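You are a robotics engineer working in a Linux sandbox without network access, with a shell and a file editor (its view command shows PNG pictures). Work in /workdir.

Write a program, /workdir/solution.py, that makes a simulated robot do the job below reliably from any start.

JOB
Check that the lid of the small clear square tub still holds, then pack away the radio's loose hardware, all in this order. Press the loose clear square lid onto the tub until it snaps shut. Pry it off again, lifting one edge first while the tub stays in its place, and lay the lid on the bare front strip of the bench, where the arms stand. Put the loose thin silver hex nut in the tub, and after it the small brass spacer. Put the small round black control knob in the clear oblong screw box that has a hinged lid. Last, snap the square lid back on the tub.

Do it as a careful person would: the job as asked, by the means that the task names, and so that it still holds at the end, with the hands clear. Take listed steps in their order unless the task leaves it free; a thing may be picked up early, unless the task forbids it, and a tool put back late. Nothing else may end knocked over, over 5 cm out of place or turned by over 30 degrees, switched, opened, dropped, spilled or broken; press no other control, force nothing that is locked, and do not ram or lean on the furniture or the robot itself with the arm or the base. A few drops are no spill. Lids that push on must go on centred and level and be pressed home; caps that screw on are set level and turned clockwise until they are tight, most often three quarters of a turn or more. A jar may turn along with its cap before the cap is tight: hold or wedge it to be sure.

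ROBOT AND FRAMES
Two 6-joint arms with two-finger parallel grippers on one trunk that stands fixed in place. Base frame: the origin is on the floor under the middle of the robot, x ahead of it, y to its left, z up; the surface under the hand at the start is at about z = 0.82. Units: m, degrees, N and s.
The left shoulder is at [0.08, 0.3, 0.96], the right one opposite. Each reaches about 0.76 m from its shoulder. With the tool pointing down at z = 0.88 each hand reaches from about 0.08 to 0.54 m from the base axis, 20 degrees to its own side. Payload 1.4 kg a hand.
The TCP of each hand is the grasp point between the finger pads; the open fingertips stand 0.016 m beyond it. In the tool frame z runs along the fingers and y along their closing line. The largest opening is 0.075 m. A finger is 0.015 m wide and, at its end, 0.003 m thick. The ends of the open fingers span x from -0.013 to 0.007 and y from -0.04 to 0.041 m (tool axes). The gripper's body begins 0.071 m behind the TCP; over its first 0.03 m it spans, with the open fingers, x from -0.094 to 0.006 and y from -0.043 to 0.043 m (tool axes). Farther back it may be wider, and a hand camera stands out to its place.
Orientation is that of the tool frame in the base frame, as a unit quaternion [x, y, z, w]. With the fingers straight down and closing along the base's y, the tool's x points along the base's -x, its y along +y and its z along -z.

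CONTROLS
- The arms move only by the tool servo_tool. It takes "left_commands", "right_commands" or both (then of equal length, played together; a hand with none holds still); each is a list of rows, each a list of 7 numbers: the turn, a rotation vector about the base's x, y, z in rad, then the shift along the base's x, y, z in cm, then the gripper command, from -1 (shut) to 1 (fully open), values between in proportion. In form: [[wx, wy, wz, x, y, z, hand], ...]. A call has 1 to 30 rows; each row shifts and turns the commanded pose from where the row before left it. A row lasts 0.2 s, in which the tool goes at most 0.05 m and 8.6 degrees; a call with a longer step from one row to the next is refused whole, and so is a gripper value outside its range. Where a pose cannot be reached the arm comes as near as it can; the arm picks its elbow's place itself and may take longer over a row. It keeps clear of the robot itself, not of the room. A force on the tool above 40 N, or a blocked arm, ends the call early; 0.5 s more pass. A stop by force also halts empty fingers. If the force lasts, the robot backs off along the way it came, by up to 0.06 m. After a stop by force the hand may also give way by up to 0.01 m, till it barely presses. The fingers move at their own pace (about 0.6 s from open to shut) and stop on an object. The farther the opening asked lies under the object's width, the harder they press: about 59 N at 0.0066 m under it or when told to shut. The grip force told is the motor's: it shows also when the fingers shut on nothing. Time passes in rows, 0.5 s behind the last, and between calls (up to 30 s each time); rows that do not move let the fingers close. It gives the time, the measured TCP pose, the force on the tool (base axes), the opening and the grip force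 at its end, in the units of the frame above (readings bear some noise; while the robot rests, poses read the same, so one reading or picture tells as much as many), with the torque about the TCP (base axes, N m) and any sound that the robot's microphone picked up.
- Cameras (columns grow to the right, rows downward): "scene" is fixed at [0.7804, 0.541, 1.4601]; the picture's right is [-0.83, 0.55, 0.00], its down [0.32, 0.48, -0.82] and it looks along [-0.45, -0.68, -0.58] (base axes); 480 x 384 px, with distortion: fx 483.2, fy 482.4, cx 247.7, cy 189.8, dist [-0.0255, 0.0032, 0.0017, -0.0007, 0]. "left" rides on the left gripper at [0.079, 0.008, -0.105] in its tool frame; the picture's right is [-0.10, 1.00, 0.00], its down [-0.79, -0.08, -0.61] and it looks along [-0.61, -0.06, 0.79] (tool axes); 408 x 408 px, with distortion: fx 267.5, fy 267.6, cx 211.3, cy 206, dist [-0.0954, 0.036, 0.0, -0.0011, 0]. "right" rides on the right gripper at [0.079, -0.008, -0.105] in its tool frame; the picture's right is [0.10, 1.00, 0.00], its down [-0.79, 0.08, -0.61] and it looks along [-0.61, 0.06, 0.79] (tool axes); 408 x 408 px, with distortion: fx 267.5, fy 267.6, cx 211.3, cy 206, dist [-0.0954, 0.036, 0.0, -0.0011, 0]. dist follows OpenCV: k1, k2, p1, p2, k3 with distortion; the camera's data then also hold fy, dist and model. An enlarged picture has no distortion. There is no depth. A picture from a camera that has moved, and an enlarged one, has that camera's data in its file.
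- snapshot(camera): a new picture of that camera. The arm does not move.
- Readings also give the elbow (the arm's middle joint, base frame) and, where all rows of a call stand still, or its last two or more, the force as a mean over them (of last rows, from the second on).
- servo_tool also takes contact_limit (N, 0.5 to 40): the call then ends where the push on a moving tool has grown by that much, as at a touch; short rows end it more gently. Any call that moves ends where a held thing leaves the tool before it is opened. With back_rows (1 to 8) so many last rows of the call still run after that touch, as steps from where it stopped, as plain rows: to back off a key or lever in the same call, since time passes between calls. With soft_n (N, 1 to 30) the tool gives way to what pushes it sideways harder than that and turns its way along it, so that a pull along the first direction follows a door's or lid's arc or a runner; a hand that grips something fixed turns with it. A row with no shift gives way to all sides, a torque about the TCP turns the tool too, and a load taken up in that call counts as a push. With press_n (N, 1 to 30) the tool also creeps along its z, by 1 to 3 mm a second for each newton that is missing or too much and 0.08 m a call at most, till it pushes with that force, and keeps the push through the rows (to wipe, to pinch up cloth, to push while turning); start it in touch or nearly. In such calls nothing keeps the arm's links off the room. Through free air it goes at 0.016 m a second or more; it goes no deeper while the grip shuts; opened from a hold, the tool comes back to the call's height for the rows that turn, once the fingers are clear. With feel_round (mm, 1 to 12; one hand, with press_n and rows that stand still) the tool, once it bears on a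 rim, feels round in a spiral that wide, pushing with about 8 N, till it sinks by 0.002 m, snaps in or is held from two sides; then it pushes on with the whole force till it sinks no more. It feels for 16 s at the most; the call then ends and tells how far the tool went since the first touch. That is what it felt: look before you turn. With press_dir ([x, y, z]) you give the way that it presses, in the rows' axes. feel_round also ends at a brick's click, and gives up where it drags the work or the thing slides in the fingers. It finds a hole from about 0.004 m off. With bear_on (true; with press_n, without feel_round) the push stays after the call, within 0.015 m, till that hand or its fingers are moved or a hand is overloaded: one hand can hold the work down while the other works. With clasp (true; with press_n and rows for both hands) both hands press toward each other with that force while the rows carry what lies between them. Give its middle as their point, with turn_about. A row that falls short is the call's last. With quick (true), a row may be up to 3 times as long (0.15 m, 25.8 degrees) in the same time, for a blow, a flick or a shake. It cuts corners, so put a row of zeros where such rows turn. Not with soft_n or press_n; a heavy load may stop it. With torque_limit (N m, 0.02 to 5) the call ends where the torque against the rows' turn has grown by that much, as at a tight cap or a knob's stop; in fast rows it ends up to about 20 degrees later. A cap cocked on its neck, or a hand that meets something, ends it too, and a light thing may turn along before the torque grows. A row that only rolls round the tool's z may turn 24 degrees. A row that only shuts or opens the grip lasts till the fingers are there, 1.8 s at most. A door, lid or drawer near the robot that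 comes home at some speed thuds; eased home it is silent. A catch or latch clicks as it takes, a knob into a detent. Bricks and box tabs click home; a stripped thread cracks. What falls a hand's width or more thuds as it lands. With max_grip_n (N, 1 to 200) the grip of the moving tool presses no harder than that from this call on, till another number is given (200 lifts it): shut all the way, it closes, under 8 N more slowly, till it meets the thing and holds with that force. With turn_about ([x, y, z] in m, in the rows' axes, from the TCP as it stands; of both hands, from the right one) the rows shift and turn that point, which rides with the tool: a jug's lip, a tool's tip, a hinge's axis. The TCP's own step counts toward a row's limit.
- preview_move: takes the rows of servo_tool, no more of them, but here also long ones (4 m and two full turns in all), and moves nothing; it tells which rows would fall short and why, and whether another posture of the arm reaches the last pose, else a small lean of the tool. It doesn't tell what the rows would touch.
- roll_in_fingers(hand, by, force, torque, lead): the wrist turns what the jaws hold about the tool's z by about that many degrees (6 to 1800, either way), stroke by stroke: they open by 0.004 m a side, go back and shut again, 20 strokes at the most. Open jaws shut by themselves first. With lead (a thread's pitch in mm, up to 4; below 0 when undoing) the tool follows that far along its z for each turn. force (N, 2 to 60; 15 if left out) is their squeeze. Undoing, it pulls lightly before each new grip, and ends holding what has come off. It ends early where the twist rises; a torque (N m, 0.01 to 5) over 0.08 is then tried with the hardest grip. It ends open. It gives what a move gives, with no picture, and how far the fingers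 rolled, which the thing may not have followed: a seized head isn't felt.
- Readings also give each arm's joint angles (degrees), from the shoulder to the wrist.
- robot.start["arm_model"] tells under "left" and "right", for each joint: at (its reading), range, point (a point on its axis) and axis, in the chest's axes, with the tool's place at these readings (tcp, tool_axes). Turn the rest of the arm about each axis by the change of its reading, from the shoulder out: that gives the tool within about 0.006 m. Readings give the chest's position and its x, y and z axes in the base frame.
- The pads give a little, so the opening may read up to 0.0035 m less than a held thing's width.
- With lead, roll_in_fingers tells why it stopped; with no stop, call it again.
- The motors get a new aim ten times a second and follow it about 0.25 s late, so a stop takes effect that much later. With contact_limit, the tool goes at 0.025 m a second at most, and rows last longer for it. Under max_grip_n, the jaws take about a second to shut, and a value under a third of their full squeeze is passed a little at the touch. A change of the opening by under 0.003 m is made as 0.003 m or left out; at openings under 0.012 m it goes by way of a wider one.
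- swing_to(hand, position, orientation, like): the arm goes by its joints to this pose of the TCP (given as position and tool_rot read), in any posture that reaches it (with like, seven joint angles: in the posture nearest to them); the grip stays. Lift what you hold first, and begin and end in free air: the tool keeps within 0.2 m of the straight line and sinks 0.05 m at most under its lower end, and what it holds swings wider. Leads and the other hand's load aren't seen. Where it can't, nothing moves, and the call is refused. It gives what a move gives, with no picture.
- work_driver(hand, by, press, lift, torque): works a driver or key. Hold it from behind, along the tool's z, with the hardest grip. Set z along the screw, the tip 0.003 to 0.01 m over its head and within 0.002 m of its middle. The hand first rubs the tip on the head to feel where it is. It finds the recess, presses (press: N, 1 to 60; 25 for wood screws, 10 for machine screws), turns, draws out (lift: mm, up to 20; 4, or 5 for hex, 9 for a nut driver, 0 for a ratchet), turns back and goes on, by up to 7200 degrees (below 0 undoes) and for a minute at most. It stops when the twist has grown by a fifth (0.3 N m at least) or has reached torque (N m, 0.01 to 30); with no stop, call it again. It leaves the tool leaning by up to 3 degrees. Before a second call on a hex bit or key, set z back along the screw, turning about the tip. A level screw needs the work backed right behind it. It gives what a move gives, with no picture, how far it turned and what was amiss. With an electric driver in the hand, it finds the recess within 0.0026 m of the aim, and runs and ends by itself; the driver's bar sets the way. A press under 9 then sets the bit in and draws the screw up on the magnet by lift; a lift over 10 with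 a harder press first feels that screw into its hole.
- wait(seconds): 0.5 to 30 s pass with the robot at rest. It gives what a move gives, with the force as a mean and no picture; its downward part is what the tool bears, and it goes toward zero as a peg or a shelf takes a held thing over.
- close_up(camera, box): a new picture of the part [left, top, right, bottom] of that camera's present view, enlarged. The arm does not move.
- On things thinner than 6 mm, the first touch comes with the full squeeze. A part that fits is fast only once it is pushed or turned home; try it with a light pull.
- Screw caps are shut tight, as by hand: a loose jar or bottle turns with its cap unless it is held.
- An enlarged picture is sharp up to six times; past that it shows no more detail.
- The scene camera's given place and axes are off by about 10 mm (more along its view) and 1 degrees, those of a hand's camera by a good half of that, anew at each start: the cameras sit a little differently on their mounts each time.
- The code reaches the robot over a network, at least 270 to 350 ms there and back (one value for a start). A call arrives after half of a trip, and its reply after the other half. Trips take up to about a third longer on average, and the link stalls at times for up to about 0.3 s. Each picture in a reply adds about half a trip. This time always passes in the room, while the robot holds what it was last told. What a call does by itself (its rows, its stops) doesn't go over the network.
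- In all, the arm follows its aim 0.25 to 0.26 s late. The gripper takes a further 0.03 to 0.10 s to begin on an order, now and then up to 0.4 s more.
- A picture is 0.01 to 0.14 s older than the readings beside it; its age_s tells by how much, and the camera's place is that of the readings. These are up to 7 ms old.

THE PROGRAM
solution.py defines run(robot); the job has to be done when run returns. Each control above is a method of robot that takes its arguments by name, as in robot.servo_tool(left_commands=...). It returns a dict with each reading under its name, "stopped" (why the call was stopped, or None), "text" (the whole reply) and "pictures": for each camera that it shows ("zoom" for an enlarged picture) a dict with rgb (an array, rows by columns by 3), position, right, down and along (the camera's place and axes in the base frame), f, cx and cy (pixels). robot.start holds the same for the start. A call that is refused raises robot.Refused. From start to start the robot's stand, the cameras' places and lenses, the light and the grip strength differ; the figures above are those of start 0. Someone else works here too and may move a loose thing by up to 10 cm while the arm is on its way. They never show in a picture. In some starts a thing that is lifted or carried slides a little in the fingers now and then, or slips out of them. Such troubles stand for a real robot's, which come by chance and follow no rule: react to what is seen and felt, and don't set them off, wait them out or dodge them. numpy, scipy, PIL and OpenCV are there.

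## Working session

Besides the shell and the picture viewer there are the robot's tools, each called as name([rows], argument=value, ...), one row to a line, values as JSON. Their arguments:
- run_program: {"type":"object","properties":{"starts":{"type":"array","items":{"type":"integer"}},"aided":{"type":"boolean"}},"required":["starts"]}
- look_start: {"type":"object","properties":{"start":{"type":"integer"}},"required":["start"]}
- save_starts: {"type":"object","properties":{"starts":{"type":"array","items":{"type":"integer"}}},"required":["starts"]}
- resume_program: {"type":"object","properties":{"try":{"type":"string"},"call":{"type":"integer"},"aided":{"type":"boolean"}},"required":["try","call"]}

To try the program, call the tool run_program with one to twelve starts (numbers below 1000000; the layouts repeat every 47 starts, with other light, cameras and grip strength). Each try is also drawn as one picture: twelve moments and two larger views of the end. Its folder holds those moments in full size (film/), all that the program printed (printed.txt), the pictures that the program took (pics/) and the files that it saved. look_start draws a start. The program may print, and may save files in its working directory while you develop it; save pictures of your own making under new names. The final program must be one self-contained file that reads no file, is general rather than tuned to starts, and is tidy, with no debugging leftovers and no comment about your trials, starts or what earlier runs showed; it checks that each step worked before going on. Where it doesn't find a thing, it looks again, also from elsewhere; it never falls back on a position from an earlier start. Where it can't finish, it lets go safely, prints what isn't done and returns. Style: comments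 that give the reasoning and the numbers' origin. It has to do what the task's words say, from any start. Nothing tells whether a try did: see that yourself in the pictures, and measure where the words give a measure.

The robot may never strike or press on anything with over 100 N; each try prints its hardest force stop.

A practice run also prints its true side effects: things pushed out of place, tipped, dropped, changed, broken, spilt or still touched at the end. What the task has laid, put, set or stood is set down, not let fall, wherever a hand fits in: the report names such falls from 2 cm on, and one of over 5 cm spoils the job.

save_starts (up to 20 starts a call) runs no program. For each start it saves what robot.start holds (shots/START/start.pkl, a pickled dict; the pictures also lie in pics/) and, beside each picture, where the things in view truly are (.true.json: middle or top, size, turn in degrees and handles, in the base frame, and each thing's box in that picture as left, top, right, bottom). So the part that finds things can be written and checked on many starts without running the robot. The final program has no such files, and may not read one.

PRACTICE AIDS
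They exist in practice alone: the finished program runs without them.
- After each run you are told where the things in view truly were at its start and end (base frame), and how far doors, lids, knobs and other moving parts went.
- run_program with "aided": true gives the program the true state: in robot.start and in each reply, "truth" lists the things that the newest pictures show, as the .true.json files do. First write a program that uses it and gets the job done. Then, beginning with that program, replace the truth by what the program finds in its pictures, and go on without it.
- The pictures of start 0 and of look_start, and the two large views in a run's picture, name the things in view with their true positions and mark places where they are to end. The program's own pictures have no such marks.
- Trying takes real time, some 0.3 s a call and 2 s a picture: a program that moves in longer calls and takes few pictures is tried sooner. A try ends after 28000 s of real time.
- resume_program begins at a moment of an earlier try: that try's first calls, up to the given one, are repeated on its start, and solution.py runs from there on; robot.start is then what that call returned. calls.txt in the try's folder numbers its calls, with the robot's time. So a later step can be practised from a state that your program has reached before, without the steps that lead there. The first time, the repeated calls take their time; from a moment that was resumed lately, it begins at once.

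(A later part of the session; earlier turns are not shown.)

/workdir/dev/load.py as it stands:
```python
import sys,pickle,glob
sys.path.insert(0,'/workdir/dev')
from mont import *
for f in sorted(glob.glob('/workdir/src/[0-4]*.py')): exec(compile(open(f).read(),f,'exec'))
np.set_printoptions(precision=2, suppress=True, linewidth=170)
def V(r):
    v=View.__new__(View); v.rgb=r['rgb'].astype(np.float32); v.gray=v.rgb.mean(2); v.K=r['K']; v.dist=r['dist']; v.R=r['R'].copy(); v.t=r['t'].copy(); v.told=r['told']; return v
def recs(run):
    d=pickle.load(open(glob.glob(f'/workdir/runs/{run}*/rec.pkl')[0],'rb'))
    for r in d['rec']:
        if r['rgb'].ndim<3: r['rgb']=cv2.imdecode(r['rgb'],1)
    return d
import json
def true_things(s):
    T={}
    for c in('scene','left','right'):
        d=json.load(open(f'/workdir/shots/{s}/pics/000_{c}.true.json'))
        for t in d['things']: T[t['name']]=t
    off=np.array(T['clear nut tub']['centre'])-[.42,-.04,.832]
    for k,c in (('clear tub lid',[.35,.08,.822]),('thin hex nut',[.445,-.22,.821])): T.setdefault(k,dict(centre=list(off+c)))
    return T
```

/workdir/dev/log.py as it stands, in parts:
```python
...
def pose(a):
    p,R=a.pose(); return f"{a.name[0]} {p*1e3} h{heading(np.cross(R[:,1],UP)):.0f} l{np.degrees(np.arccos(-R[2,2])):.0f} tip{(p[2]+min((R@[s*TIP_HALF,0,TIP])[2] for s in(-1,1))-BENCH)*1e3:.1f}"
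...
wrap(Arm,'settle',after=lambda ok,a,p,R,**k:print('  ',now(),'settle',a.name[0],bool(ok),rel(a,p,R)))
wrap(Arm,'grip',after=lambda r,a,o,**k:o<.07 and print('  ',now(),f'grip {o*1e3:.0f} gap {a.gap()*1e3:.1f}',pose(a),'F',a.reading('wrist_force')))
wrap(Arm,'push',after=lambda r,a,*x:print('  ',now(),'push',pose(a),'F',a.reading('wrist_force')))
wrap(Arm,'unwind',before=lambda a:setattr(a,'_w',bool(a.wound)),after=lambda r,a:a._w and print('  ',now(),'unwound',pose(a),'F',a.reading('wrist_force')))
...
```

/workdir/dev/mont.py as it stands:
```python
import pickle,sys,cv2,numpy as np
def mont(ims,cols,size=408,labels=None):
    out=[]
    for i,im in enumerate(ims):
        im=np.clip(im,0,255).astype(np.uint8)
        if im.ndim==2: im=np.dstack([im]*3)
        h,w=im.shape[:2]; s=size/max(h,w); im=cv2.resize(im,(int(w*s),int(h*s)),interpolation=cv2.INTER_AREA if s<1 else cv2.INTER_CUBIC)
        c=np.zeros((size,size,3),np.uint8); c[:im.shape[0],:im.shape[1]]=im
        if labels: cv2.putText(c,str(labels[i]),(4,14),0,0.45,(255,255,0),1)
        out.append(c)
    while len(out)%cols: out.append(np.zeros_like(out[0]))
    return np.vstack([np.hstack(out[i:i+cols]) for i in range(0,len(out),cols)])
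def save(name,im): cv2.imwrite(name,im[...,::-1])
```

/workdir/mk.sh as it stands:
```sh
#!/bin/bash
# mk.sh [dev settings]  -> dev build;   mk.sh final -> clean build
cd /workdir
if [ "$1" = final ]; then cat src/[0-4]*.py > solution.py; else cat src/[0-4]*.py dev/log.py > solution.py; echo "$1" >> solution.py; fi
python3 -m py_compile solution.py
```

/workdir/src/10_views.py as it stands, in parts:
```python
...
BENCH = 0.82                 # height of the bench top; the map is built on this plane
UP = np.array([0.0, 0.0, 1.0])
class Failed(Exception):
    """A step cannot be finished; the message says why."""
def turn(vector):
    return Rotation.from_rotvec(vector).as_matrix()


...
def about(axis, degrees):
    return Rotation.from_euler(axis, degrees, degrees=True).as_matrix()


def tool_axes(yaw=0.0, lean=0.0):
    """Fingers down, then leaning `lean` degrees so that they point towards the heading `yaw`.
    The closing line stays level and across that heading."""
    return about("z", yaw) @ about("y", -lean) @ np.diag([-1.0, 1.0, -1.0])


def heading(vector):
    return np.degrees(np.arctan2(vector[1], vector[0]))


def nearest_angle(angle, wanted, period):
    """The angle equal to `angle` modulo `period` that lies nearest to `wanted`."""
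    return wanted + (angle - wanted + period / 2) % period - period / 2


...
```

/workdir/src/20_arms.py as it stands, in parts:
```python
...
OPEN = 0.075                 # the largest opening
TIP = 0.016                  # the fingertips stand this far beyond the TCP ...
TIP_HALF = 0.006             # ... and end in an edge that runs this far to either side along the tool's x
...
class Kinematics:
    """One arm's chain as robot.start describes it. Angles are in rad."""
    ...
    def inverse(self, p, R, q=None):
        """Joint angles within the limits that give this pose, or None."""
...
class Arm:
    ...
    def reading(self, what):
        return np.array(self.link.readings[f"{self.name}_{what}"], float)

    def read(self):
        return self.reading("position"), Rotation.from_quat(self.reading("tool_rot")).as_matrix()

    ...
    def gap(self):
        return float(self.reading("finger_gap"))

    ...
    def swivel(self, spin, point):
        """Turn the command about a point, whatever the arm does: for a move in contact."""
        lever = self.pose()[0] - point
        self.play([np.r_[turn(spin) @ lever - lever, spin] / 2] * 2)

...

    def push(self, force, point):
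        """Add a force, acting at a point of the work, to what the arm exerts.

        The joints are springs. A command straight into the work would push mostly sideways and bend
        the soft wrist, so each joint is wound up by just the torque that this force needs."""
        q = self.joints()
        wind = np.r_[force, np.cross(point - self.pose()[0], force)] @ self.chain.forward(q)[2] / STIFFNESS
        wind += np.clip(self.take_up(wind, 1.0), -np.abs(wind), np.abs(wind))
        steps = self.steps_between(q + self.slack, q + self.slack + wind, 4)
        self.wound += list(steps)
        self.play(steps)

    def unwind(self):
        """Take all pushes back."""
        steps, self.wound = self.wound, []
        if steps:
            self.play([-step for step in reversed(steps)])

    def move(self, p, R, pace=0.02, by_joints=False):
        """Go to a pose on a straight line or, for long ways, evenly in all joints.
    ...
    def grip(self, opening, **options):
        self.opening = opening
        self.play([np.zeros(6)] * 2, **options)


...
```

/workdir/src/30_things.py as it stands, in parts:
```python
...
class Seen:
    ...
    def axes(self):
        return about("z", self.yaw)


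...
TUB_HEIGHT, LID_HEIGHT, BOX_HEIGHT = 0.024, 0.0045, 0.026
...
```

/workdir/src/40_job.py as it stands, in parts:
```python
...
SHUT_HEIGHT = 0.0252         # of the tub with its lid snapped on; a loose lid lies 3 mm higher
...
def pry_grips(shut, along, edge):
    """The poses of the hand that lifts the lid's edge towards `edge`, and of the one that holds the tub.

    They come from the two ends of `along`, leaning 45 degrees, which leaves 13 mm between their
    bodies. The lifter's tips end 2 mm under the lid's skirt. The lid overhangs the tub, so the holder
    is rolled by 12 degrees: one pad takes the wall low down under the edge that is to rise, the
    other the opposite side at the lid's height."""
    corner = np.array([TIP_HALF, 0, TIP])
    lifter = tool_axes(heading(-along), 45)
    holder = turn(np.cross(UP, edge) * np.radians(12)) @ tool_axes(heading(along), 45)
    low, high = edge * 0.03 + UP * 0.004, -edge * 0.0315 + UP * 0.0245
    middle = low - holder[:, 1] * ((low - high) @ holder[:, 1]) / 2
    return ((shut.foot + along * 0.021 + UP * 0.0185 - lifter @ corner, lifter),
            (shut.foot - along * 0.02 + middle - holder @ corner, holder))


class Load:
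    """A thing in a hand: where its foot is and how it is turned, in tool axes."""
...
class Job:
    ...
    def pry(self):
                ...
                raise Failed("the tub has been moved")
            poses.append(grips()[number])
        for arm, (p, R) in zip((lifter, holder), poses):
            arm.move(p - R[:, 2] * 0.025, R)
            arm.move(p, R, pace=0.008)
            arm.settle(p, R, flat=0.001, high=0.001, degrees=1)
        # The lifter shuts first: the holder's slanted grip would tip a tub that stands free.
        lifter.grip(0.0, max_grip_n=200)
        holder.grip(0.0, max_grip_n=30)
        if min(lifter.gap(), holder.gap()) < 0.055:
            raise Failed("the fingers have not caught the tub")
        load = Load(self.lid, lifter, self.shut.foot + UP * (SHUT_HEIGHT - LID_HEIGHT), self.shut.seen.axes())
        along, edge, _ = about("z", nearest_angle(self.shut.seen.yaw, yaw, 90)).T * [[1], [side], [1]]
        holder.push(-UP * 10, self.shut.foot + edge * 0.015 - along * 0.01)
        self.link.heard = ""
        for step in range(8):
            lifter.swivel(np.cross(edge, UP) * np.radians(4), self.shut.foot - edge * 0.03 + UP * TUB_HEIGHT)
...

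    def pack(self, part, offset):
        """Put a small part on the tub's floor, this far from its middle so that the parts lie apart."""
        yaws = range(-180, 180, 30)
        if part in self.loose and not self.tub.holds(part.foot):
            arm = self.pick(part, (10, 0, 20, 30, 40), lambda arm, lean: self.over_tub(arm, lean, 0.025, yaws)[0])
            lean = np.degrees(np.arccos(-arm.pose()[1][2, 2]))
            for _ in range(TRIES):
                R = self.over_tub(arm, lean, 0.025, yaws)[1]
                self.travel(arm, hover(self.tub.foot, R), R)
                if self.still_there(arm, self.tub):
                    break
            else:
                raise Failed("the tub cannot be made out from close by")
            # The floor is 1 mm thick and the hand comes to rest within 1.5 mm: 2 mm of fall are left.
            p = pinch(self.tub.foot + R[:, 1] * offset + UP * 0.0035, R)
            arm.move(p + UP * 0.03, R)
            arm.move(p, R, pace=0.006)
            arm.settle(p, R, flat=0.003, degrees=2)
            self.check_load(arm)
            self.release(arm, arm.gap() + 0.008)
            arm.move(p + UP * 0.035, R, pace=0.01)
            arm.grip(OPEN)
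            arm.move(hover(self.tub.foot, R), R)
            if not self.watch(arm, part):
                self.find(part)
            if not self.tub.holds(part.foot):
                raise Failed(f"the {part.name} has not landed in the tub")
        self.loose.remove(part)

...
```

```bash
cd /workdir; for r in runs/011*; do echo $r; ls $r; head -c 600 $r/printed.txt; done; python3 - <<'EOF'
exec(open('/workdir/dev/load.py').read())
for run in ('011_start0','011_start3','011_start12','011_start16'):
    d=recs(run); last=None
    for r in d['rec']:
        t=r.get('truth'); 
        if isinstance(t,list): t={x['name']:x for x in t}
        if t and 'clear nut tub' in t:
            c=(t['clear nut tub']['centre'],t['clear nut tub'].get('yaw'))
            if c!=last: print(run,r['tag'],c); last=c
EOF
```

```text
runs/011_start0
calls.txt
film
film.png
pics
printed.txt
rec.pkl
solution.py
1.3  left miss mm [ 1.3  0.2 -0.7] deg [-0.23  0.    0.11] F [ 1.   0.4 -1.7] gap 0.0749
cam [  77.36   10.65 -103.1 ]
4.8  left miss mm [-1.6 -0.5  0.2] deg [ 0.    0.46 -0.34] F [-1.5  0.6 -1.5] gap 0.0749
6.8  left miss mm [-0.4  0.1  0.7] deg [-0.35 -0.29  0.08] F [-8.3  3.  -2.3] gap 0.0749
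9.0  left miss mm [ 6.9 -3.6  0.8] deg [-0.14 -0.77  0.09] F [ 3.7 -2.6  2.3] gap 0.0749
11.5  left miss mm [-1.7  3.6 -4.2] deg [0.05 0.64 0.47] F [-3.   0.2 -3. ] gap 0.0749
13.5  right miss mm [ 1.9 -1.2 -0.3] deg [-0.11  0.   -0.34] F [-0.9 -1.4 -1.7] gap 0.0749
cam [ 80.14  -1.94 -99.02]
17.0  rigruns/011_start12
calls.txt
film
film.png
pics
printed.txt
rec.pkl
solution.py
1.3  left miss mm [ 1.1 -0.7 -0.5] deg [ 0.11  0.11 -0.23] F [-1.3  1.2 -3. ] gap 0.0749
cam [  84.51   11.45 -107.11]
5.2  left miss mm [-0.8  0.2  1. ] deg [-0.34  0.46  0.11] F [-4.5  3.  -1.6] gap 0.0749
7.5  left miss mm [ 0.5 -0.9 -1.8] deg [-0.23  0.07 -0.02] F [-9.7  5.5 -3. ] gap 0.0749
9.6  left miss mm [ 0.   0.2 -0.7] deg [ 0.14 -0.07 -0.09] F [-9.1  3.7 -3.5] gap 0.0749
12.1  left miss mm [-0.2  2.3 -2.4] deg [0.07 0.41 0.36] F [ 7.6 -1.1  0.8] gap 0.0749
14.3  right miss mm [ 1.3 -0.5  0.6] deg [-0.11 -0.11  0.23] F [ 0.9 -0.9 -1.5] gap 0.0749
cam [ 74.54  -0.59 -94.53]
18.2  rigruns/011_start16
calls.txt
film
film.png
pics
printed.txt
rec.pkl
solution.py
1.3  left miss mm [ 0.9 -0.3  0.8] deg [ 0.11 -0.23  0.  ] F [ 4.2  1.3 -1.7] gap 0.0749
cam [  78.25    3.56 -111.3 ]
4.5  left miss mm [-0.9 -2.4  0.8] deg [-0.23  0.   -0.34] F [-3.   3.7 -1. ] gap 0.0749
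6.4  left miss mm [ 0.6 -1.5  0.6] deg [-0.13 -0.06  0.1 ] F [-0.5  0.2 -0.1] gap 0.0749
8.3  left miss mm [-0.2  0.6 -0.5] deg [ 0.41  0.18 -0.26] F [-7.5  2.4 -2.7] gap 0.0749
10.6  left miss mm [ 1.9  2.1 -0.7] deg [0.34 0.18 0.04] F [ 6.2 -0.7  0.6] gap 0.0749
12.5  right miss mm [ 1.5 -0.2  0.8] deg [-0.11 -0.11  0.  ] F [ 0.9 -0.1 -2.2] gap 0.0749
cam [ 78.55 -11.73 -99.33]
15.7  rigruns/011_start24
calls.txt
film
film.png
pics
printed.txt
rec.pkl
solution.py
1.3  left miss mm [ 1.8 -1.5  1. ] deg [ 0.11 -0.23 -0.23] F [-1.9  1.1 -2.8] gap 0.0751
cam [  74.93   10.24 -105.39]
4.8  left miss mm [-0.6 -2.9 -1. ] deg [-0.46  0.23 -0.34] F [-1.7  0.8 -1. ] gap 0.0751
6.8  left miss mm [-0.6 -0.7 -1. ] deg [-0.22  0.07 -0.14] F [-9.3  4.6 -4.2] gap 0.0751
8.9  left miss mm [ 0.8 -0.3  1. ] deg [-0.14 -0.29  0.09] F [-6.1  1.1 -2.1] gap 0.0751
11.3  left miss mm [ 2.   0.9 -2.1] deg [ 0.08 -0.17  0.24] F [ 9.3 -2.3  2.2] gap 0.0751
13.4  right miss mm [ 1.3 -0.5 -0.2] deg [-0.11 -0.11  0.23] F [-0.8 -1.2 -1.6] gap 0.0751
cam [ 72.91  -4.76 -97.27]
17.0  runs/011_start3
calls.txt
film
film.png
pics
printed.txt
solution.py
1.3  left miss mm [ 0.5 -0.1 -0.9] deg [ 0.    0.34 -0.23] F [-1.   1.6 -2.5] gap 0.0751
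cam [ 81.96   1.84 -96.5 ]
5.1  left miss mm [ 0.8  0.1 -0.1] deg [-0.11  0.34 -0.11] F [-5.9  3.3 -1.3] gap 0.0751
7.2  left miss mm [-0.6  0.1  0.6] deg [-0.23  0.29 -0.02] F [-8.8  3.7 -2.7] gap 0.0751
9.3  left miss mm [2.1 0.  2.1] deg [-0.14 -0.18  0.09] F [ 2.6 -1.8  1.5] gap 0.0751
11.8  left miss mm [ 0.4  1.5 -1.8] deg [0.21 0.41 0.14] F [-5.7  0.2 -3.7] gap 0.0751
14.0  right miss mm [3.  0.  1.9] deg [ 0.   -0.34  0.11] F [ 2.2 -1.  -2.2] gap 0.0751
cam [  87.94   -6.99 -116.02]
17.8  right mis011_start0 survey ([0.37, -0.09, 0.832], -90.0)
011_start0 tub ([0.423, -0.166, 0.832], -93.0)Traceback (most recent call last):
  File "<stdin>", line 3, in <module>
  File "<string>", line 9, in recs
IndexError: list index out of range
```

```bash
cd /workdir; cat > dev/pry_reach.py <<'EOF'
exec(open('/workdir/dev/load.py').read())
s=pickle.load(open('/workdir/shots/24/start.pkl','rb'))
K={h:Kinematics(s['arm_model'][h],np.array(s['chest position'])) for h in ('left','right')}
def room(h,p,R):
    C=K[h]; q=C.inverse(p,R)
    return -1 if q is None else np.degrees(np.minimum(q-C.low,C.high-q).min())
class S: pass
def grips(foot,along,edge,lean):
    corner = np.array([TIP_HALF, 0, TIP])
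    lifter = tool_axes(heading(-along), lean)
    holder = turn(np.cross(UP, edge) * np.radians(15)) @ tool_axes(heading(along), lean)
    low, high = edge * 0.03 + UP * 0.005, -edge * 0.0315 + UP * 0.0245
    middle = low - holder[:, 1] * ((low - high) @ holder[:, 1]) / 2
    return ((foot + along * 0.021 + UP * 0.0185 - lifter @ corner, lifter),(foot - along * 0.016 + middle - holder @ corner, holder))
for yaw0 in (0,-20,20,40):
  print('yaw',yaw0)
  for x in (.30,.34,.42,.47,.50,.52,.54,.56):
    row=[]
    for y in (-.24,-.18,-.12,-.06,0,.06,.12):
        best=-1
        for yaw in (yaw0+90,yaw0-90)+((yaw0,yaw0+180) if yaw0==40 else ()):
            ax=about('z',yaw); a,b=('left','right') if ax[1,0]>0 else ('right','left')
            for side in (1,-1):
                g=grips(np.array([x,y,BENCH]),ax[:,0],ax[:,1]*side,45)
                best=max(best,min(room(a,*g[0]),room(b,*g[1])))
        row.append(best)
    print(x,np.round(row))
EOF
time python3 dev/pry_reach.py
```

```text
yaw 0
0.3 [15. 31. 41. 42. 43. 42. 41.]
0.34 [17. 31. 44. 47. 43. 47. 44.]
0.42 [16. 31. 44. 52. 49. 52. 44.]
0.47 [17. 29. 42. 51. 48. 51. 42.]
0.5 [-1. 29. 39. 50. 47. 50. 39.]
0.52 [-1. 27. 35. 41. 45. 41. 35.]
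0.54 [-1. 11. 30. 36. 39. 36. 30.]
0.56 [-1. -1. 25. 30. 26. 30. 25.]
yaw -20
0.3 [37. 36. 34. 35. 41. 37. 23.]
0.34 [37. 41. 43. 45. 43. 33. 19.]
0.42 [29. 47. 51. 46. 37. 27. 14.]
0.47 [-1. 31. 49. 42. 34. 23. 13.]
0.5 [-1. -1. 36. 40. 32. 22. 11.]
0.52 [-1. -1. 21. 38. 30. 21. 11.]
0.54 [-1. -1. -1. 27. 29. 20. 10.]
0.56 [-1. -1. -1. -1. 25. 19. 10.]
yaw 20
0.3 [-1. 10. 23. 37. 41. 35. 34.]
0.34 [-1.  9. 19. 33. 43. 45. 43.]
0.42 [-1.  3. 14. 27. 37. 46. 51.]
0.47 [-1.  3. 13. 24. 34. 42. 49.]
0.5 [-1. -1. 11. 22. 32. 40. 36.]
0.52 [-1. -1. 11. 21. 30. 38. 22.]
0.54 [-1. -1. 10. 20. 29. 27. -1.]
0.56 [-1. -1. 10. 19. 25. -1. -1.]
yaw 40
0.3 [12. 11. 16. 16. 20. 24. 21.]
0.34 [-1. 18. 19. 10. 15. 25. 24.]
0.42 [-1. -1.  8.  2.  7. 17. 25.]
0.47 [-1. -1. -1. -1.  3. 13. -1.]
0.5 [-1. -1. -1. -1.  2. -1. -1.]
0.52 [-1 -1 -1 -1 -1 -1 -1]
0.54 [-1 -1 -1 -1 -1 -1 -1]
0.56 [-1 -1 -1 -1 -1 -1 -1]
real	0m8.340s
user	0m8.495s
sys	0m0.040s
```

```bash
cd /workdir; python3 - <<'EOF'
import re
p='src/20_arms.py'; s=open(p).read()
s=s.replace('''    def push(self, force, point):
        """Add a force, acting at a point of the work, to what the arm exerts.
''','''    def push(self, force, point, torque=0):
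        """Add a force, acting at a point of the work, and a torque to what the arm exerts.
''').replace("np.cross(point - self.pose()[0], force)] @","np.cross(point - self.pose()[0], force) + torque] @")
open(p,'w').write(s)
p='src/40_job.py'; s=open(p).read()
s=s.replace('''    They come from the two ends of `along`, leaning 45 degrees, which leaves 13 mm between their
    bodies. The lifter's tips end 2 mm under the lid's skirt. The lid overhangs the tub, so the holder
    is rolled by 12 degrees:''','''    They come from the two ends of `along`, leaning 45 degrees, which leaves 9 mm between their
    bodies. The lifter's tips end 2 mm under the lid's skirt. The lid overhangs the tub, so the holder
    is rolled by 15 degrees:''').replace("np.radians(12)) @ tool_axes(heading(along), 45)","np.radians(15)) @ tool_axes(heading(along), 45)")
s=s.replace("edge * 0.03 + UP * 0.004, -edge","edge * 0.03 + UP * 0.005, -edge").replace("shut.foot - along * 0.02 + middle","shut.foot - along * 0.016 + middle")
a=s.index("        holder.grip(0.0, max_grip_n=30)"); b=s.index("    def pack(self, part, offset)")
s=s[:a]+'''        holder.grip(0.0, max_grip_n=35)
        if min(lifter.gap(), holder.gap()) < 0.055:
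            raise Failed("the fingers have not caught the tub")
        load = Load(self.lid, lifter, self.shut.foot + UP * (SHUT_HEIGHT - LID_HEIGHT), self.shut.seen.axes())
        along, edge, _ = about("z", nearest_angle(self.shut.seen.yaw, yaw, 90)).T * [[1], [side], [1]]
        rim, axis = self.shut.foot + UP * TUB_HEIGHT, np.cross(edge, UP)
        # Equal and opposite twists leave the tub where it is. The lid lets go at about 1.2 N m;
        # if it has not at 1.4, its edge is pulled as well.
        self.link.heard = ""
        for step in range(10):
            pull, twist = (UP * 3, axis * 0.05) if step > 6 else (UP * 0, axis * 0.2)
            holder.push(-pull, rim + edge * 0.03, -twist)
            lifter.push(pull, rim + edge * 0.03, twist)
            if "pop" in self.link.heard:
                break
        else:
            raise Failed("the lid does not come off")
        self.snapped, lifter.load, lifter.wound = False, load, []
        holder.unwind()
        for _ in range(2):
            lifter.swivel(axis * np.radians(6), rim - edge * 0.03)
        p, R = lifter.pose()
        lifter.move(p + UP * 0.02 + along * 0.005, R, pace=0.007)
        holder.grip(OPEN)
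        p, R = holder.pose()
        holder.move(p - R[:, 2] * 0.04, R, pace=0.01)
        return lifter

'''+s[b:]
open(p,'w').write(s)
p='dev/log.py'; s=open(p).read()
s=s.replace("'F',a.reading('wrist_force')))\nwrap(Arm,'unwind'","'F',a.reading('wrist_force'),'T',a.reading('wrist_torque')*10,'gap %.1f'%(a.gap()*1e3)))\nwrap(Arm,'unwind'")
open(p,'w').write(s)
EOF
./mk.sh "RESUME='/workdir/runs/018_start24/s2.ck'"
```

```text
(no output)
```

resume_program(try="018_start24", call=74, aided=true)

```text
start 24: the program ran to its end; ended at 527 s after 246 calls; force stops 0; side effects: nut tub was pushed out of place; picture: runs/024_start24/film.png
truly, at the start (base frame, m): clear nut tub middle [0.42, -0.04, 0.832], turned -90.0 degrees; thin hex nut middle [0.445, -0.22, 0.821], turned -90.0 degrees; brass spacer middle [0.465, 0.08, 0.823], turned -90.0 degrees; spare control knob middle [0.54, 0.14, 0.827], turned -90.0 degrees; clear screw box middle [0.723, -0.014, 0.834], turned -72.0 degrees; tester's sliding jaw middle [0.584, 0.286, 0.842], slid to -0.0 (shut 0.0, open 0.006); black AA cell middle [0.555, 0.41, 0.829], turned 2.0 degrees; cell tester middle [0.599, 0.32, 0.833], turned -90.0 degrees; purple AA cell middle [0.555, 0.43, 0.829], turned 0.0 degrees; orange AA cell middle [0.555, 0.45, 0.829], turned -2.0 degrees; blue cell tray middle [0.555, 0.46, 0.827], turned -90.0 degrees; clear tub lid middle [0.35, 0.08, 0.822], turned -90.0 degrees; red AA cell middle [0.555, 0.47, 0.829], turned 2.0 degrees; battery pack middle [0.605, -0.207, 0.829], turned -89.0 degrees; back cover middle [0.61, -0.216, 0.824], turned -89.0 degrees; blue AA cell middle [0.555, 0.49, 0.829], turned 0.0 degrees
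truly, at the end (base frame, m): clear nut tub middle [0.32, -0.213, 0.832], turned -179.0 degrees; thin hex nut middle [0.34, -0.22, 0.822], turned -172.0 degrees; brass spacer middle [0.335, -0.236, 0.824], turned -179.0 degrees; spare control knob middle [0.54, 0.14, 0.827], turned -90.0 degrees; clear screw box middle [0.723, -0.014, 0.834], turned -72.0 degrees; black AA cell middle [0.555, 0.41, 0.829], turned 2.0 degrees; purple AA cell middle [0.555, 0.43, 0.829], turned 0.0 degrees; orange AA cell middle [0.555, 0.45, 0.829], turned -2.0 degrees; blue cell tray middle [0.555, 0.46, 0.827], turned -90.0 degrees; red AA cell middle [0.555, 0.47, 0.829], turned 2.0 degrees; blue AA cell middle [0.555, 0.49, 0.829], turned 0.0 degrees; tester's sliding jaw middle [0.584, 0.286, 0.842], slid to -0.0 (shut 0.0, open 0.006); clear tub lid middle [0.332, 0.077, 0.822], turned -97.0 degrees; green AA cell middle [0.555, 0.51, 0.829], turned -2.0 degrees; cell tester middle [0.599, 0.32, 0.833], turned -90.0 degrees; battery pack middle [0.605, -0.207, 0.829], turned -89.0 degrees
truly, parts that move: tester's sliding jaw slides from 0 (shut) to 6 (open) mm: -0 at the start, -0 to -0 on the way, -0 at the end; clear screw box lid turns from 0 (shut) to 175 (open) degrees: 95 at the start, 95 to 95 on the way, 95 at the end; scale's tare key slides from 0 (shut) to 2 (open) mm: -0 at the start, -0 to -0 on the way, -0 at the end
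se0.0 [true [ 456. -246.  943.] y180.0 t8 z[0.926, 0.961]]
   #291 484s see tub NO 0.15 [ 488.2 -298.7  844. ] y2.0 rise-1.8 [true [ 456. -246.  943.] y180.0 t8 z[0.926, 0.961]]
   #292 488s at r [ 358.2 -278.4  948.1] h1 l0 tip112.0 miss [-1.8  1.6 -1.9] [-0.2  0.1  0.7]
   #294 488s see tub NO 0.00 [461.7 -22.6 844. ] y32.0 rise0.0 [true [ 343. -251.  943.] y180.0 t22 z[0.918, 0.967]]
   #294 488s see tub NO 0.00 [ 383.7 -392.2  844. ] y62.5 rise1.6 [true [ 343. -251.  943.] y180.0 t22 z[0.918, 0.967]]
   #295 492s at r [ 290.6 -268.7  948.8] h0 l0 tip112.8 miss [ 0.6  1.3 -1.2] [ 0.2 -0.1  0.3]
   #297 492s see tub NO 0.00 [394.4 -44.  844. ] y88.0 rise0.0 [true [ 276. -243.  944.] y179.0 t21 z[0.92, 0.968]]
   #297 492s see tub NO 0.00 [ 367.5 -386.5  844. ] y61.2 rise-2.0 [true [ 276. -243.  944.] y179.0 t21 z[0.92, 0.968]]
   #298 496s at r [ 298.  -358.1  946.2] h0 l1 tip110.1 miss [-2.   1.9 -3.8] [-0.1  0.9  0.3]
   #299 498s at l [473.2 270.4 950.2] h-0 l15 tip113.2 miss [3.2 0.4 0.2] [-0.2  0.2 -0.1]
   #301 498s see tub NO 0.00 [407.  -43.3 844. ] y86.0 rise0.0 [true [ 283. -331.  942.] y180.0 t22 z[0.918, 0.966]]
   #301 498s see tub NO 0.00 [405.  258.7 844. ] y82.0 rise0.0 [true [ 283. -331.  942.] y180.0 t22 z[0.918, 0.966]]
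   #302 502s at l [360.6 283.  949.9] h-0 l0 tip113.9 miss [ 0.6  3.  -0.1] [ 0.4 -0.1 -0. ]
   #304 502s see tub NO 0.00 [407.  -43.3 844. ] y86.0 rise0.0 [true [ 283. -331.  942.] y180.0 t22 z[0.918, 0.966]]
   #304 502s see tub NO 0.00 [273.5 325.4 844. ] y84.0 rise0.0 [true [ 283. -331.  942.] y180.0 t22 z[0.918, 0.966]]
   #305 506s at l [291.6 272.  950.8] h-0 l0 tip114.7 miss [1.6 2.  0.8] [-0.3 -0.2 -0.1]
   #307 506s see tub NO 0.00 [431.4 -25.5 844. ] y58.0 rise0.0 [true [ 283. -331.  942.] y180.0 t22 z[0.918, 0.966]]
   #307 506s see tub NO 0.00 [281.1 323.2 844. ] y80.0 rise0.0 [true [ 283. -331.  942.] y180.0 t22 z[0.918, 0.966]]
Trouble while trying to put the spacer in the tub: the tub is nowhere to be seen.
   #308 510s at l [300.7 358.9 948.7] h0 l0 tip112.7 miss [ 0.7 -1.1 -1.3] [-0.1  0.1  0.1]
   #311 515s at r [ 330.6 -240.   848.1] h0 l20 tip11.0 miss [-3.6 -0.1 -5. ] [-0.2  0.6  0.1]
   #314 517s release spacer est [ 335.3 -238.8  824.9] [true [ 335. -238.  825.] y-179.0 t92 z[0.821, 0.828]]
   #315 519s grip 18 gap 18.3 r [ 333.5 -239.1  836.9] h0 l20 tip-0.2 F [-1.   0.6  4.4]
   #317 522s at r [ 302.  -360.7  949.4] h0 l0 tip113.4 miss [ 2.  -0.7 -0.6] [0.1 0.4 0.5]
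#320 527s NOT DONE real 925
```

```bash
cd /workdir; cut -c1-210 runs/024_start24/printed.txt
```

```text
#74 133s === STEP 2 pry the lid off and lay it on the front strip real 169
   #75 137s at l [418.9  11.5 907.9] h-91 l45 tip72.3 miss [ 0.2  0.9 -1.2] [ 0.2  0.6 -0.2]
   #77 137s see shut tub ok 0.84 [418.8 -37.2 845.2] y-0.4 rise-0.6 [true [418. -39. 843.] y-91.0 t0 z[0.841, 0.845]]
   #78 142s at r [424.7 -80.9 906.2] h90 l47 tip71.2 miss [ 3.3 -1.3  2.8] [ 0.  -0.3  0.4]
   #80 142s see shut tub ok 0.87 [418.6 -38.  845.2] y-0.5 rise-0.5 [true [418. -39. 843.] y-91.0 t0 z[0.841, 0.845]]
   #85 150s settle l True [ 0.9  0.1 -0.3] [-0.3  0.5 -0. ]
   #87 154s settle r True [ 0.4  0.8 -0.2] [ 0.4  0.1 -0. ]
   #88 156s grip 0 gap 62.1 l [420.3  -8.9 854.1] h-90 l45 tip18.6 F [ 0.1 -0.3 -0.7]
   #89 162s grip 0 gap 62.9 r [421.6 -60.4 847.1] h90 l47 tip12.1 F [-4.  -0.9  0.3]
   #90 163s push r [420.9 -60.4 847.1] h90 l47 tip12.1 F [ 3.9 -0.6  2.3] T [-0.9 -1.6  0.4] gap 62.9
   #91 165s push l [419.6  -8.8 854.2] h-90 l45 tip18.7 F [ 0.8 -0.4 -0.4] T [-0.3  1.9  0.4] gap 62.1
   #92 167s push r [420.5 -60.2 847. ] h90 l47 tip12.1 F [ 3.9 -0.2  2.7] T [-1.2 -4.7  0.8] gap 62.9
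   #93 168s push l [419.8  -8.6 854.3] h-90 l45 tip18.8 F [-0.3  0.3 -1.3] T [-0.8  3.5  0. ] gap 62.1
   #94 170s push r [419.7 -60.4 846.9] h90 l47 tip12.0 F [ 2.4 -1.   2.6] T [-1.  -5.5  1.1] gap 62.9
   #95 172s push l [419.8  -8.5 854.5] h-91 l45 tip19.0 F [ 2.8 -1.1 -1.3] T [-0.3  6.3 -0.2] gap 62.1
   #96 174s push r [419.3 -60.5 846.8] h90 l47 tip11.9 F [ 2.9 -0.6  2.7] T [-1.2 -7.6  1. ] gap 62.9
   #97 175s push l [420.2  -8.2 854.4] h-90 l45 tip18.9 F [ 1.2  0.1 -0.8] T [-0.7  7.2 -0.2] gap 62.1
   #98 177s push r [419.2 -60.3 846.9] h89 l47 tip12.0 F [-0.2 -1.   2.5] T [ -0.5 -10.    0.8] gap 62.9
   #99 179s push l [420.7  -8.3 854.5] h-90 l45 tip18.9 F [ 1.4 -1.5 -0.6] T [-0.3 10.1 -0.1] gap 62.1
   #100 180s push r [419.  -60.3 846.8] h90 l47 tip11.9 F [ 0.5 -1.3  2.1] T [ -0.7 -12.4   1.2] gap 62.9
   #101 182s HEARD pop
   #101 182s push l [424.5  -9.6 857.9] h-93 l45 tip22.3 F [ 0.8  1.  -0.2] T [ 1.1  3.4 -1. ] gap 62.1
   #102 188s unwound r [431.7 -60.7 847. ] h89 l47 tip12.0 F [-3.7 -1.2 -0.1]
   #103 190s swivel [0.1 0.2 0.2] [true [431. -39. 833.] y-94.0 t1 z[0.82, 0.846]] [true [432. -40. 849.] y-94.0 t11 z[0.84, 0.858]]
   #105 191s swivel [0.  0.3 0.3] [true [432. -39. 833.] y-94.0 t2 z[0.82, 0.846]] [true [432. -40. 852.] y-94.0 t17 z[0.839, 0.864]]
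   #111 202s at r [ 307.5 -364.2  953.4] h1 l1 tip117.4 miss [ 7.5 -4.2  3.4] [-1.2  0.2  1.4]
   #114 206s at l [333.3 107.6 844.7] h-96 l46 tip9.2 miss [-6.5 -1.1 -6.8] [-0.   1.8 -0.2]
   #117 208s release lid est [331.9  78.  825.5] [true [333.  77. 825.] y-97.0 t2 z[0.822, 0.829]]
   #120 214s at l [330.8  66.5 878.1] h-96 l25 tip41.1 miss [ 0.1 -0.2 -3.9] [ 0.6  0.5 -0.2]
   #122 214s see lid ok 0.97 [332.1  77.3 824.5] y83.4 rise-0.3 [true [332.  77. 822.] y-97.0 t0 z[0.82, 0.824]]
#122 214s === STEP 3 put the nut in the tub real 334
   #122 214s grip plan nut right (0, 10, 0.014)
   #124 222s at l [302.7 358.1 949.6] h-0 l1 tip113.6 miss [ 2.7 -1.9 -0.4] [ 0.2  0.5 -0.4]
   #125 225s at r [ 464.6 -223.1  880.9] h-1 l9 tip44.2 miss [ 3.4 -4.  -0.9] [-0.6  1.2  0.1]
   #127 225s see nut ok 0.86 [ 447.2 -218.5  822. ] y0.5 rise0.0 [true [ 445. -220.  821.] y-90.0 t0 z[0.82, 0.822]]
   #128 229s grip 28 gap 28.1 r [ 466.8 -223.1  882.7] h-1 l9 tip45.9 F [-0.9 -0.8  0.6]
   #131 233s settle r True [-0.4 -0.9 -0.3] [ 0.1 -0.1  0. ]
   #133 237s grip 0 gap 13.0 r [ 447.5 -218.2  835.9] h1 l10 tip-0.9 F [-1.  -0.1  7.8]
   #135 241s at r [431.4 -33.5 875.9] h30 l9 tip39.1 miss [ 0.9 -2.1 -5.9] [-0.6  0.8  0.3]
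   #137 241s see tub ok 0.60 [421.5 -28.9 844. ] y86.3 rise-0.1 [true [421. -30. 832.] y-94.0 t0 z[0.82, 0.844]]
   #141 248s settle r True [2.9 1.6 0. ] [-0.1  0.1 -0. ]
   #142 248s release nut est [426.8 -35.1 825.4] [true [427. -36. 828.] y-92.0 t5 z[0.826, 0.83]]
   #143 249s grip 21 gap 21.2 r [426.9 -34.8 840.3] h29 l10 tip3.5 F [ 0.4  0.9 -0.2]
   #148 254s see nut NO 0.54 [430.9 -34.9 822. ] y-0.5 rise0.0 [true [429. -37. 822.] y-92.0 t0 z[0.821, 0.823]]
   #148 254s see nut NO 0.54 [430.7 -35.2 822. ] y-1.2 rise0.0 [true [429. -37. 822.] y-92.0 t0 z[0.821, 0.823]]
   #148 254s FIND nut
   #149 254s see nut NO 0.38 [429.3 -34.4 822. ] y-6.1 rise0.0 [true [429. -37. 822.] y-92.0 t0 z[0.821, 0.823]]
   #150 258s at r [ 399.8 -102.3  945.3] h-0 l9 tip108.6 miss [-0.2 -2.3 -4.7] [-0.4  0.8 -0.2]
   #152 258s see nut ok 0.84 [431.2 -34.6 822. ] y-1.0 rise0.0 [true [429. -37. 822.] y-92.0 t0 z[0.821, 0.823]]
#152 258s === STEP 4 put the spacer in the tub real 409
   #152 258s grip plan spacer left (180, 20, 0.006)
   #154 265s at r [ 298.9 -365.5  950.2] h-0 l1 tip114.2 miss [-1.1 -5.5  0.2] [-0.7  0.3 -0. ]
   #155 269s at l [468.8  70.  877.3] h-90 l20 tip40.2 miss [ 4.3  1.2 -4.8] [ 0.3  0.4 -0.4]
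   #157 269s see spacer ok 0.93 [464.8  80.9 823. ] y91.0 rise0.0 [true [465.  80. 823.] y-90.0 t0 z[0.82, 0.826]]
   #158 272s grip 20 gap 20.3 l [468.2  70.2 879.2] h-90 l20 tip42.1 F [-4.9  3.4 -1.3]
   #163 278s settle l True [ 0.8 -0.4  0.7] [ 0.1 -0.2  0.1]
   #165 282s grip 0 gap 4.6 l [470.5  81.8 837. ] h-89 l20 tip-0.1 F [0.2 1.  5.4]
   #167 286s at l [419.3 -44.9 879.3] h-94 l20 tip42.2 miss [-1.4 -4.1 -2.8] [ 0.4  0.3 -0.6]
   #169 286s see tub ok 0.99 [424.4 -30.1 844. ] y86.0 rise-0.2 [true [424. -31. 832.] y-94.0 t0 z[0.82, 0.844]]
   #171 290s settle l True [ 0.6 -0.4 -0.9] [ 0.2  0.6 -0.3]
   #172 290s release spacer est [433.1 -28.8 825.8] [true [432. -31. 826.] y-96.0 t27 z[0.822, 0.83]]
   #173 293s grip 13 gap 12.5 l [432.8 -29.1 840.9] h-94 l20 tip3.8 F [ 1.  -0.7  0.5]
   #178 297s see spacer NO 0.00 [0. 0. 0.] y0.0 rise0.0 [true [462. -30. 824.] y-92.0 t120 z[0.82, 0.828]]
   #178 297s see spacer ok 0.89 [463.1 -29.9 823. ] y90.0 rise0.0 [true [462. -30. 824.] y-92.0 t120 z[0.82, 0.828]]
Trouble while trying to put the spacer in the tub: the spacer has not landed in the tub.
   #179 303s at l [297.2 361.4 949.5] h-0 l1 tip113.4 miss [-2.8  1.4 -0.5] [-0.3  0.5 -0.3]
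   #181 305s grip plan spacer right (270, 20, 0.02)
   #183 311s at r [475.8 -33.3 879.1] h0 l19 tip42.0 miss [ 0.5 -3.4 -3. ] [-0.2  0.7  0.3]
   #185 311s see spacer ok 0.95 [463.9 -28.4 823. ] y88.5 rise0.0 [true [462. -30. 824.] y-92.0 t120 z[0.82, 0.828]]
   #186 317s grip 34 gap 32.8 r [477.4 -33.5 878.7] h0 l20 tip41.6 F [-4.7 -4.7 -1.6]
   #200 333s settle r False [-0.8 -0.4 -1.4] [-0.8  1.2 -0. ]
   #202 338s grip 0 gap 0.0 r [463.9 -25.8 840.1] h-1 l21 tip3.0 F [1.8 1.6 4.4]
Trouble while trying to put the spacer in the tub: the fingers have not caught the spacer.
   #203 339s grip 12 gap 11.9 r [463.3 -26.1 839.5] h-1 l21 tip2.4 F [-1.9 -2.4  1.5]
   #206 346s at r [ 302.6 -363.9  952.7] h-0 l0 tip116.7 miss [ 2.6 -3.9  2.7] [ 0.  -0.1 -0. ]
   #207 347s grip plan spacer right (270, 20, 0.02)
   #209 354s at r [476.1 -28.8 878.8] h-1 l19 tip41.7 miss [ 0.1 -0.1 -3.3] [-0.1  1.1  0.3]
   #211 354s see spacer ok 0.96 [480.  -22.6 823. ] y86.6 rise0.0 [true [478. -25. 824.] y-94.0 t180 z[0.821, 0.827]]
   #211 354s grip plan spacer right (270, 20, 0.02)
   #213 358s at r [489.6 -25.6 875.5] h-4 l19 tip38.4 miss [-2.5 -2.3 -6.6] [-0.6  0.9 -0.2]
   #215 358s see spacer ok 0.97 [479.9 -22.8 823. ] y86.5 rise0.0 [true [478. -25. 824.] y-94.0 t180 z[0.821, 0.827]]
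   #216 364s grip 34 gap 33.9 r [488.1 -24.1 874.6] h-3 l19 tip37.5 F [-4.2 -3.6 -0.3]
   #230 380s settle r False [3.3 0.9 3.4] [ 1.5 -0.5 -0.1]
   #232 385s grip 0 gap 0.0 r [480.9 -21.5 842.3] h-4 l22 tip5.2 F [ 0.2 -0.9 18.9]
Trouble while trying to put the spacer in the tub: the fingers have not caught the spacer.
   #233 386s grip 12 gap 11.9 r [478.7 -21.2 841.3] h-4 l21 tip4.2 F [-3.  -2.8 18.8]
   #236 393s at r [ 291.2 -366.7  931.3] h1 l4 tip95.0 miss [ -8.8  -6.7 -18.7] [-1.5  3.3  0.8]
   #237 395s grip plan spacer right (270, 20, 0.02)
   #239 401s at r [495.8 -25.1 877.7] h-3 l19 tip40.6 miss [ 3.8 -1.5 -4.4] [-0.4  1.1  0.7]
   #241 401s see spacer NO 0.00 [0. 0. 0.] y0.0 rise0.0 [true [ 464. -117.  824.] y-89.0 t120 z[0.82, 0.828]]
   #241 401s see spacer NO 0.42 [ 466.3 -122.9  823. ] y96.0 rise0.0 [true [ 464. -117.  824.] y-89.0 t120 z[0.82, 0.828]]
   #241 401s FIND spacer
   #242 401s see spacer NO 0.00 [0. 0. 0.] y0.0 rise0.0 [true [ 464. -117.  824.] y-89.0 t120 z[0.82, 0.828]]
   #243 404s at r [ 479.  -110.4  942.1] h0 l21 tip105.0 miss [-1.  -0.4 -7.9] [-0.3  1.   0.4]
   #245 404s see spacer NO 0.00 [0. 0. 0.] y0.0 rise0.0 [true [ 464. -117.  824.] y-89.0 t120 z[0.82, 0.828]]
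   #245 404s see spacer ok 0.91 [ 466. -116.  823.] y91.8 rise0.0 [true [ 464. -117.  824.] y-89.0 t120 z[0.82, 0.828]]
   #245 404s grip plan spacer right (0, 20, 0.006)
   #247 412s at r [ 461.4 -105.1  868.4] h92 l18 tip31.4 miss [ -4.2  -1.2 -13.7] [-2.5 -1.2  0.4]
   #249 412s see spacer ok 0.91 [ 465.  -114.7  823. ] y91.6 rise0.0 [true [ 464. -117.  824.] y-89.0 t120 z[0.82, 0.828]]
   #250 418s grip 20 gap 20.9 r [ 460.9 -105.   867.2] h92 l17 tip30.1 F [-2.  -1.2 -0.1]
   #259 428s settle r True [-0.3  0.2 -0.5] [-0.1 -0.1  0. ]
   #261 436s grip 0 gap 7.0 r [ 465.7 -116.6  836.8] h92 l20 tip-0.3 F [-0.9 -1.   5.8]
   #263 441s at r [439.9 -28.3 891.2] h-3 l21 tip54.2 miss [3.5 2.6 9.1] [-1.9 -0.   0.6]
   #265 441s see tub NO 0.00 [381.5 -13.6 844. ] y5.6 rise0.0 [true [432.  -5. 882.] y175.0 t5 z[0.868, 0.897]]
   #265 441s see tub NO 0.19 [ 476.2 -129.4  844. ] y4.9 rise0.8 [true [432.  -5. 882.] y175.0 t5 z[0.868, 0.897]]
   #265 441s FIND tub
   #266 441s see tub NO 0.21 [547.6 -37.  844. ] y-0.5 rise4.3 [true [432.  -5. 882.] y175.0 t6 z[0.867, 0.897]]
   #267 446s at r [398.  -98.4 945.5] h1 l10 tip108.8 miss [-2.   1.6 -4.5] [-0.5  0.4  0.6]
   #269 446s see tub NO 0.00 [410.7 -78.4 844. ] y12.0 rise0.0 [true [384. -70. 936.] y178.0 t16 z[0.913, 0.959]]
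   #269 446s see tub NO 0.19 [ 434.2 -154.2  844. ] y-0.3 rise2.2 [true [384. -70. 936.] y178.0 t16 z[0.913, 0.959]]
   #270 450s at r [ 479.3 -109.4  947. ] h-0 l21 tip109.9 miss [-0.7  0.6 -3. ] [ 0.1  0.6 -0. ]
   #272 450s see tub NO 0.00 [406.7 -37.9 844. ] y88.0 rise0.0 [true [469. -83. 937.] y178.0 t10 z[0.92, 0.954]]
   #272 450s see tub NO 0.19 [ 470.5 -123.4  844. ] y5.3 rise1.6 [true [469. -83. 937.] y178.0 t10 z[0.92, 0.954]]
   #273 455s at r [ 300.  -363.5  949.6] h-0 l0 tip113.5 miss [-0.  -3.5 -0.4] [-0.3  0.1 -0.1]
   #274 458s at l [402.6 102.7 947.6] h-0 l10 tip110.8 miss [ 2.6  2.7 -2.4] [-0.3  0.1 -0. ]
   #276 458s see tub NO 0.00 [419.4  32.4 844. ] y50.0 rise0.0 [true [ 286. -337.  943.] y178.0 t23 z[0.917, 0.969]]
   #276 458s see tub NO 0.00 [338.4  71.8 844. ] y82.0 rise0.0 [true [ 286. -337.  943.] y178.0 t23 z[0.917, 0.969]]
   #277 462s at l [483.7 109.8 950.5] h-0 l22 tip113.4 miss [ 3.7 -0.2  0.5] [-0.4 -0.4 -0.3]
   #279 462s see tub NO 0.00 [439.  -15.5 844. ] y2.0 rise0.0 [true [ 286. -337.  944.] y178.0 t22 z[0.918, 0.969]]
   #279 462s see tub NO 0.00 [446.   62.7 844. ] y82.0 rise0.0 [true [ 286. -337.  944.] y178.0 t22 z[0.918, 0.969]]
   #280 467s at l [302.8 364.4 951.5] h-0 l0 tip115.5 miss [2.8 4.4 1.5] [-0.  -0.2 -0.4]
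   #281 469s at r [289.3 -99.7 948.8] h1 l1 tip112.7 miss [-0.7  0.3 -1.2] [0.4 0.7 0.8]
   #283 469s see tub NO 0.00 [425.9  29.7 844. ] y44.0 rise0.0 [true [277. -74. 943.] y179.0 t22 z[0.918, 0.968]]
   #283 469s see tub NO 0.00 [ 287.4 -112.2  844. ] y24.0 rise0.0 [true [277. -74. 943.] y179.0 t22 z[0.918, 0.968]]
   #284 474s at r [ 300.  -361.3  948.2] h0 l0 tip112.2 miss [-0.  -1.3 -1.8] [-0.  -0.2  0.1]
   #285 477s at l [290.6 102.  949.4] h-0 l1 tip113.4 miss [ 0.6  2.  -0.6] [-0.4  0.4 -0.2]
   #287 477s see tub NO 0.00 [463.2 -25.5 844. ] y74.0 rise0.0 [true [ 284. -334.  945.] y179.0 t21 z[0.921, 0.969]]
   #287 477s see tub NO 0.00 [196.9 166.8 844. ] y84.0 rise0.0 [true [ 284. -334.  945.] y179.0 t21 z[0.921, 0.969]]
   #288 482s at l [304.7 364.8 951.4] h-0 l1 tip115.4 miss [4.7 4.8 1.4] [-0.5 -0.5 -0.3]
   #289 484s at r [ 469.8 -269.8  948.6] h0 l15 tip111.6 miss [-0.2  0.2 -1.4] [-0.2  0.4  0.4]
   #291 484s see tub NO 0.00 [407.  -43.3 844. ] y86.0 rise0.0 [true [ 456. -246.  943.] y180.0 t8 z[0.926, 0.961]]
   #291 484s see tub NO 0.15 [ 488.2 -298.7  844. ] y2.0 rise-1.8 [true [ 456. -246.  943.] y180.0 t8 z[0.926, 0.961]]
   #292 488s at r [ 358.2 -278.4  948.1] h1 l0 tip112.0 miss [-1.8  1.6 -1.9] [-0.2  0.1  0.7]
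   #294 488s see tub NO 0.00 [461.7 -22.6 844. ] y32.0 rise0.0 [true [ 343. -251.  943.] y180.0 t22 z[0.918, 0.967]]
   #294 488s see tub NO 0.00 [ 383.7 -392.2  844. ] y62.5 rise1.6 [true [ 343. -251.  943.] y180.0 t22 z[0.918, 0.967]]
   #295 492s at r [ 290.6 -268.7  948.8] h0 l0 tip112.8 miss [ 0.6  1.3 -1.2] [ 0.2 -0.1  0.3]
   #297 492s see tub NO 0.00 [394.4 -44.  844. ] y88.0 rise0.0 [true [ 276. -243.  944.] y179.0 t21 z[0.92, 0.968]]
   #297 492s see tub NO 0.00 [ 367.5 -386.5  844. ] y61.2 rise-2.0 [true [ 276. -243.  944.] y179.0 t21 z[0.92, 0.968]]
   #298 496s at r [ 298.  -358.1  946.2] h0 l1 tip110.1 miss [-2.   1.9 -3.8] [-0.1  0.9  0.3]
   #299 498s at l [473.2 270.4 950.2] h-0 l15 tip113.2 miss [3.2 0.4 0.2] [-0.2  0.2 -0.1]
   #301 498s see tub NO 0.00 [407.  -43.3 844. ] y86.0 rise0.0 [true [ 283. -331.  942.] y180.0 t22 z[0.918, 0.966]]
   #301 498s see tub NO 0.00 [405.  258.7 844. ] y82.0 rise0.0 [true [ 283. -331.  942.] y180.0 t22 z[0.918, 0.966]]
   #302 502s at l [360.6 283.  949.9] h-0 l0 tip113.9 miss [ 0.6  3.  -0.1] [ 0.4 -0.1 -0. ]
   #304 502s see tub NO 0.00 [407.  -43.3 844. ] y86.0 rise0.0 [true [ 283. -331.  942.] y180.0 t22 z[0.918, 0.966]]
   #304 502s see tub NO 0.00 [273.5 325.4 844. ] y84.0 rise0.0 [true [ 283. -331.  942.] y180.0 t22 z[0.918, 0.966]]
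   #305 506s at l [291.6 272.  950.8] h-0 l0 tip114.7 miss [1.6 2.  0.8] [-0.3 -0.2 -0.1]
   #307 506s see tub NO 0.00 [431.4 -25.5 844. ] y58.0 rise0.0 [true [ 283. -331.  942.] y180.0 t22 z[0.918, 0.966]]
   #307 506s see tub NO 0.00 [281.1 323.2 844. ] y80.0 rise0.0 [true [ 283. -331.  942.] y180.0 t22 z[0.918, 0.966]]
Trouble while trying to put the spacer in the tub: the tub is nowhere to be seen.
   #308 510s at l [300.7 358.9 948.7] h0 l0 tip112.7 miss [ 0.7 -1.1 -1.3] [-0.1  0.1  0.1]
   #311 515s at r [ 330.6 -240.   848.1] h0 l20 tip11.0 miss [-3.6 -0.1 -5. ] [-0.2  0.6  0.1]
   #314 517s release spacer est [ 335.3 -238.8  824.9] [true [ 335. -238.  825.] y-179.0 t92 z[0.821, 0.828]]
   #315 519s grip 18 gap 18.3 r [ 333.5 -239.1  836.9] h0 l20 tip-0.2 F [-1.   0.6  4.4]
   #317 522s at r [ 302.  -360.7  949.4] h0 l0 tip113.4 miss [ 2.  -0.7 -0.6] [0.1 0.4 0.5]
#320 527s NOT DONE real 925
```

```bash
cd /workdir; cat dev/see.py; python3 dev/see.py 024 141 186 4; grep -n "" runs/024_start24/calls.txt | sed -n '196,212p' | cut -c1-260
```

```text
exec(open('/workdir/dev/load.py').read())
import re
R=recs(sys.argv[1])['rec']; lo,hi=int(sys.argv[2]),int(sys.argv[3]); cols=int(sys.argv[4]) if len(sys.argv)>4 else 5
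R=[r for r in R if lo<=int(re.match(r'\d+',r['tag'])[0])<=hi and (len(sys.argv)<6 or sys.argv[5] in r['tag'])]
save('/workdir/m0.png',mont([r['rgb'] for r in R],cols,min(1500//cols,480),[r['tag'] for r in R])); print(len(R))
15
196:196 328.9 s servo_tool
197:197 329.9 s servo_tool
198:198 331.1 s servo_tool
199:199 332.2 s servo_tool
200:200 333.3 s servo_tool
201:201 334.7 s servo_tool
202:202 337.8 s servo_tool
203:203 339.3 s servo_tool
204:204 340.6 s servo_tool
205:205 342.0 s servo_tool
206:206 345.6 s servo_tool
207:207 347.2 s servo_tool
208:208 349.9 s servo_tool
209:209 353.6 s servo_tool
210:210 354.1 s snapshot
211:211 354.9 s close_up
212:212 357.4 s servo_tool
```

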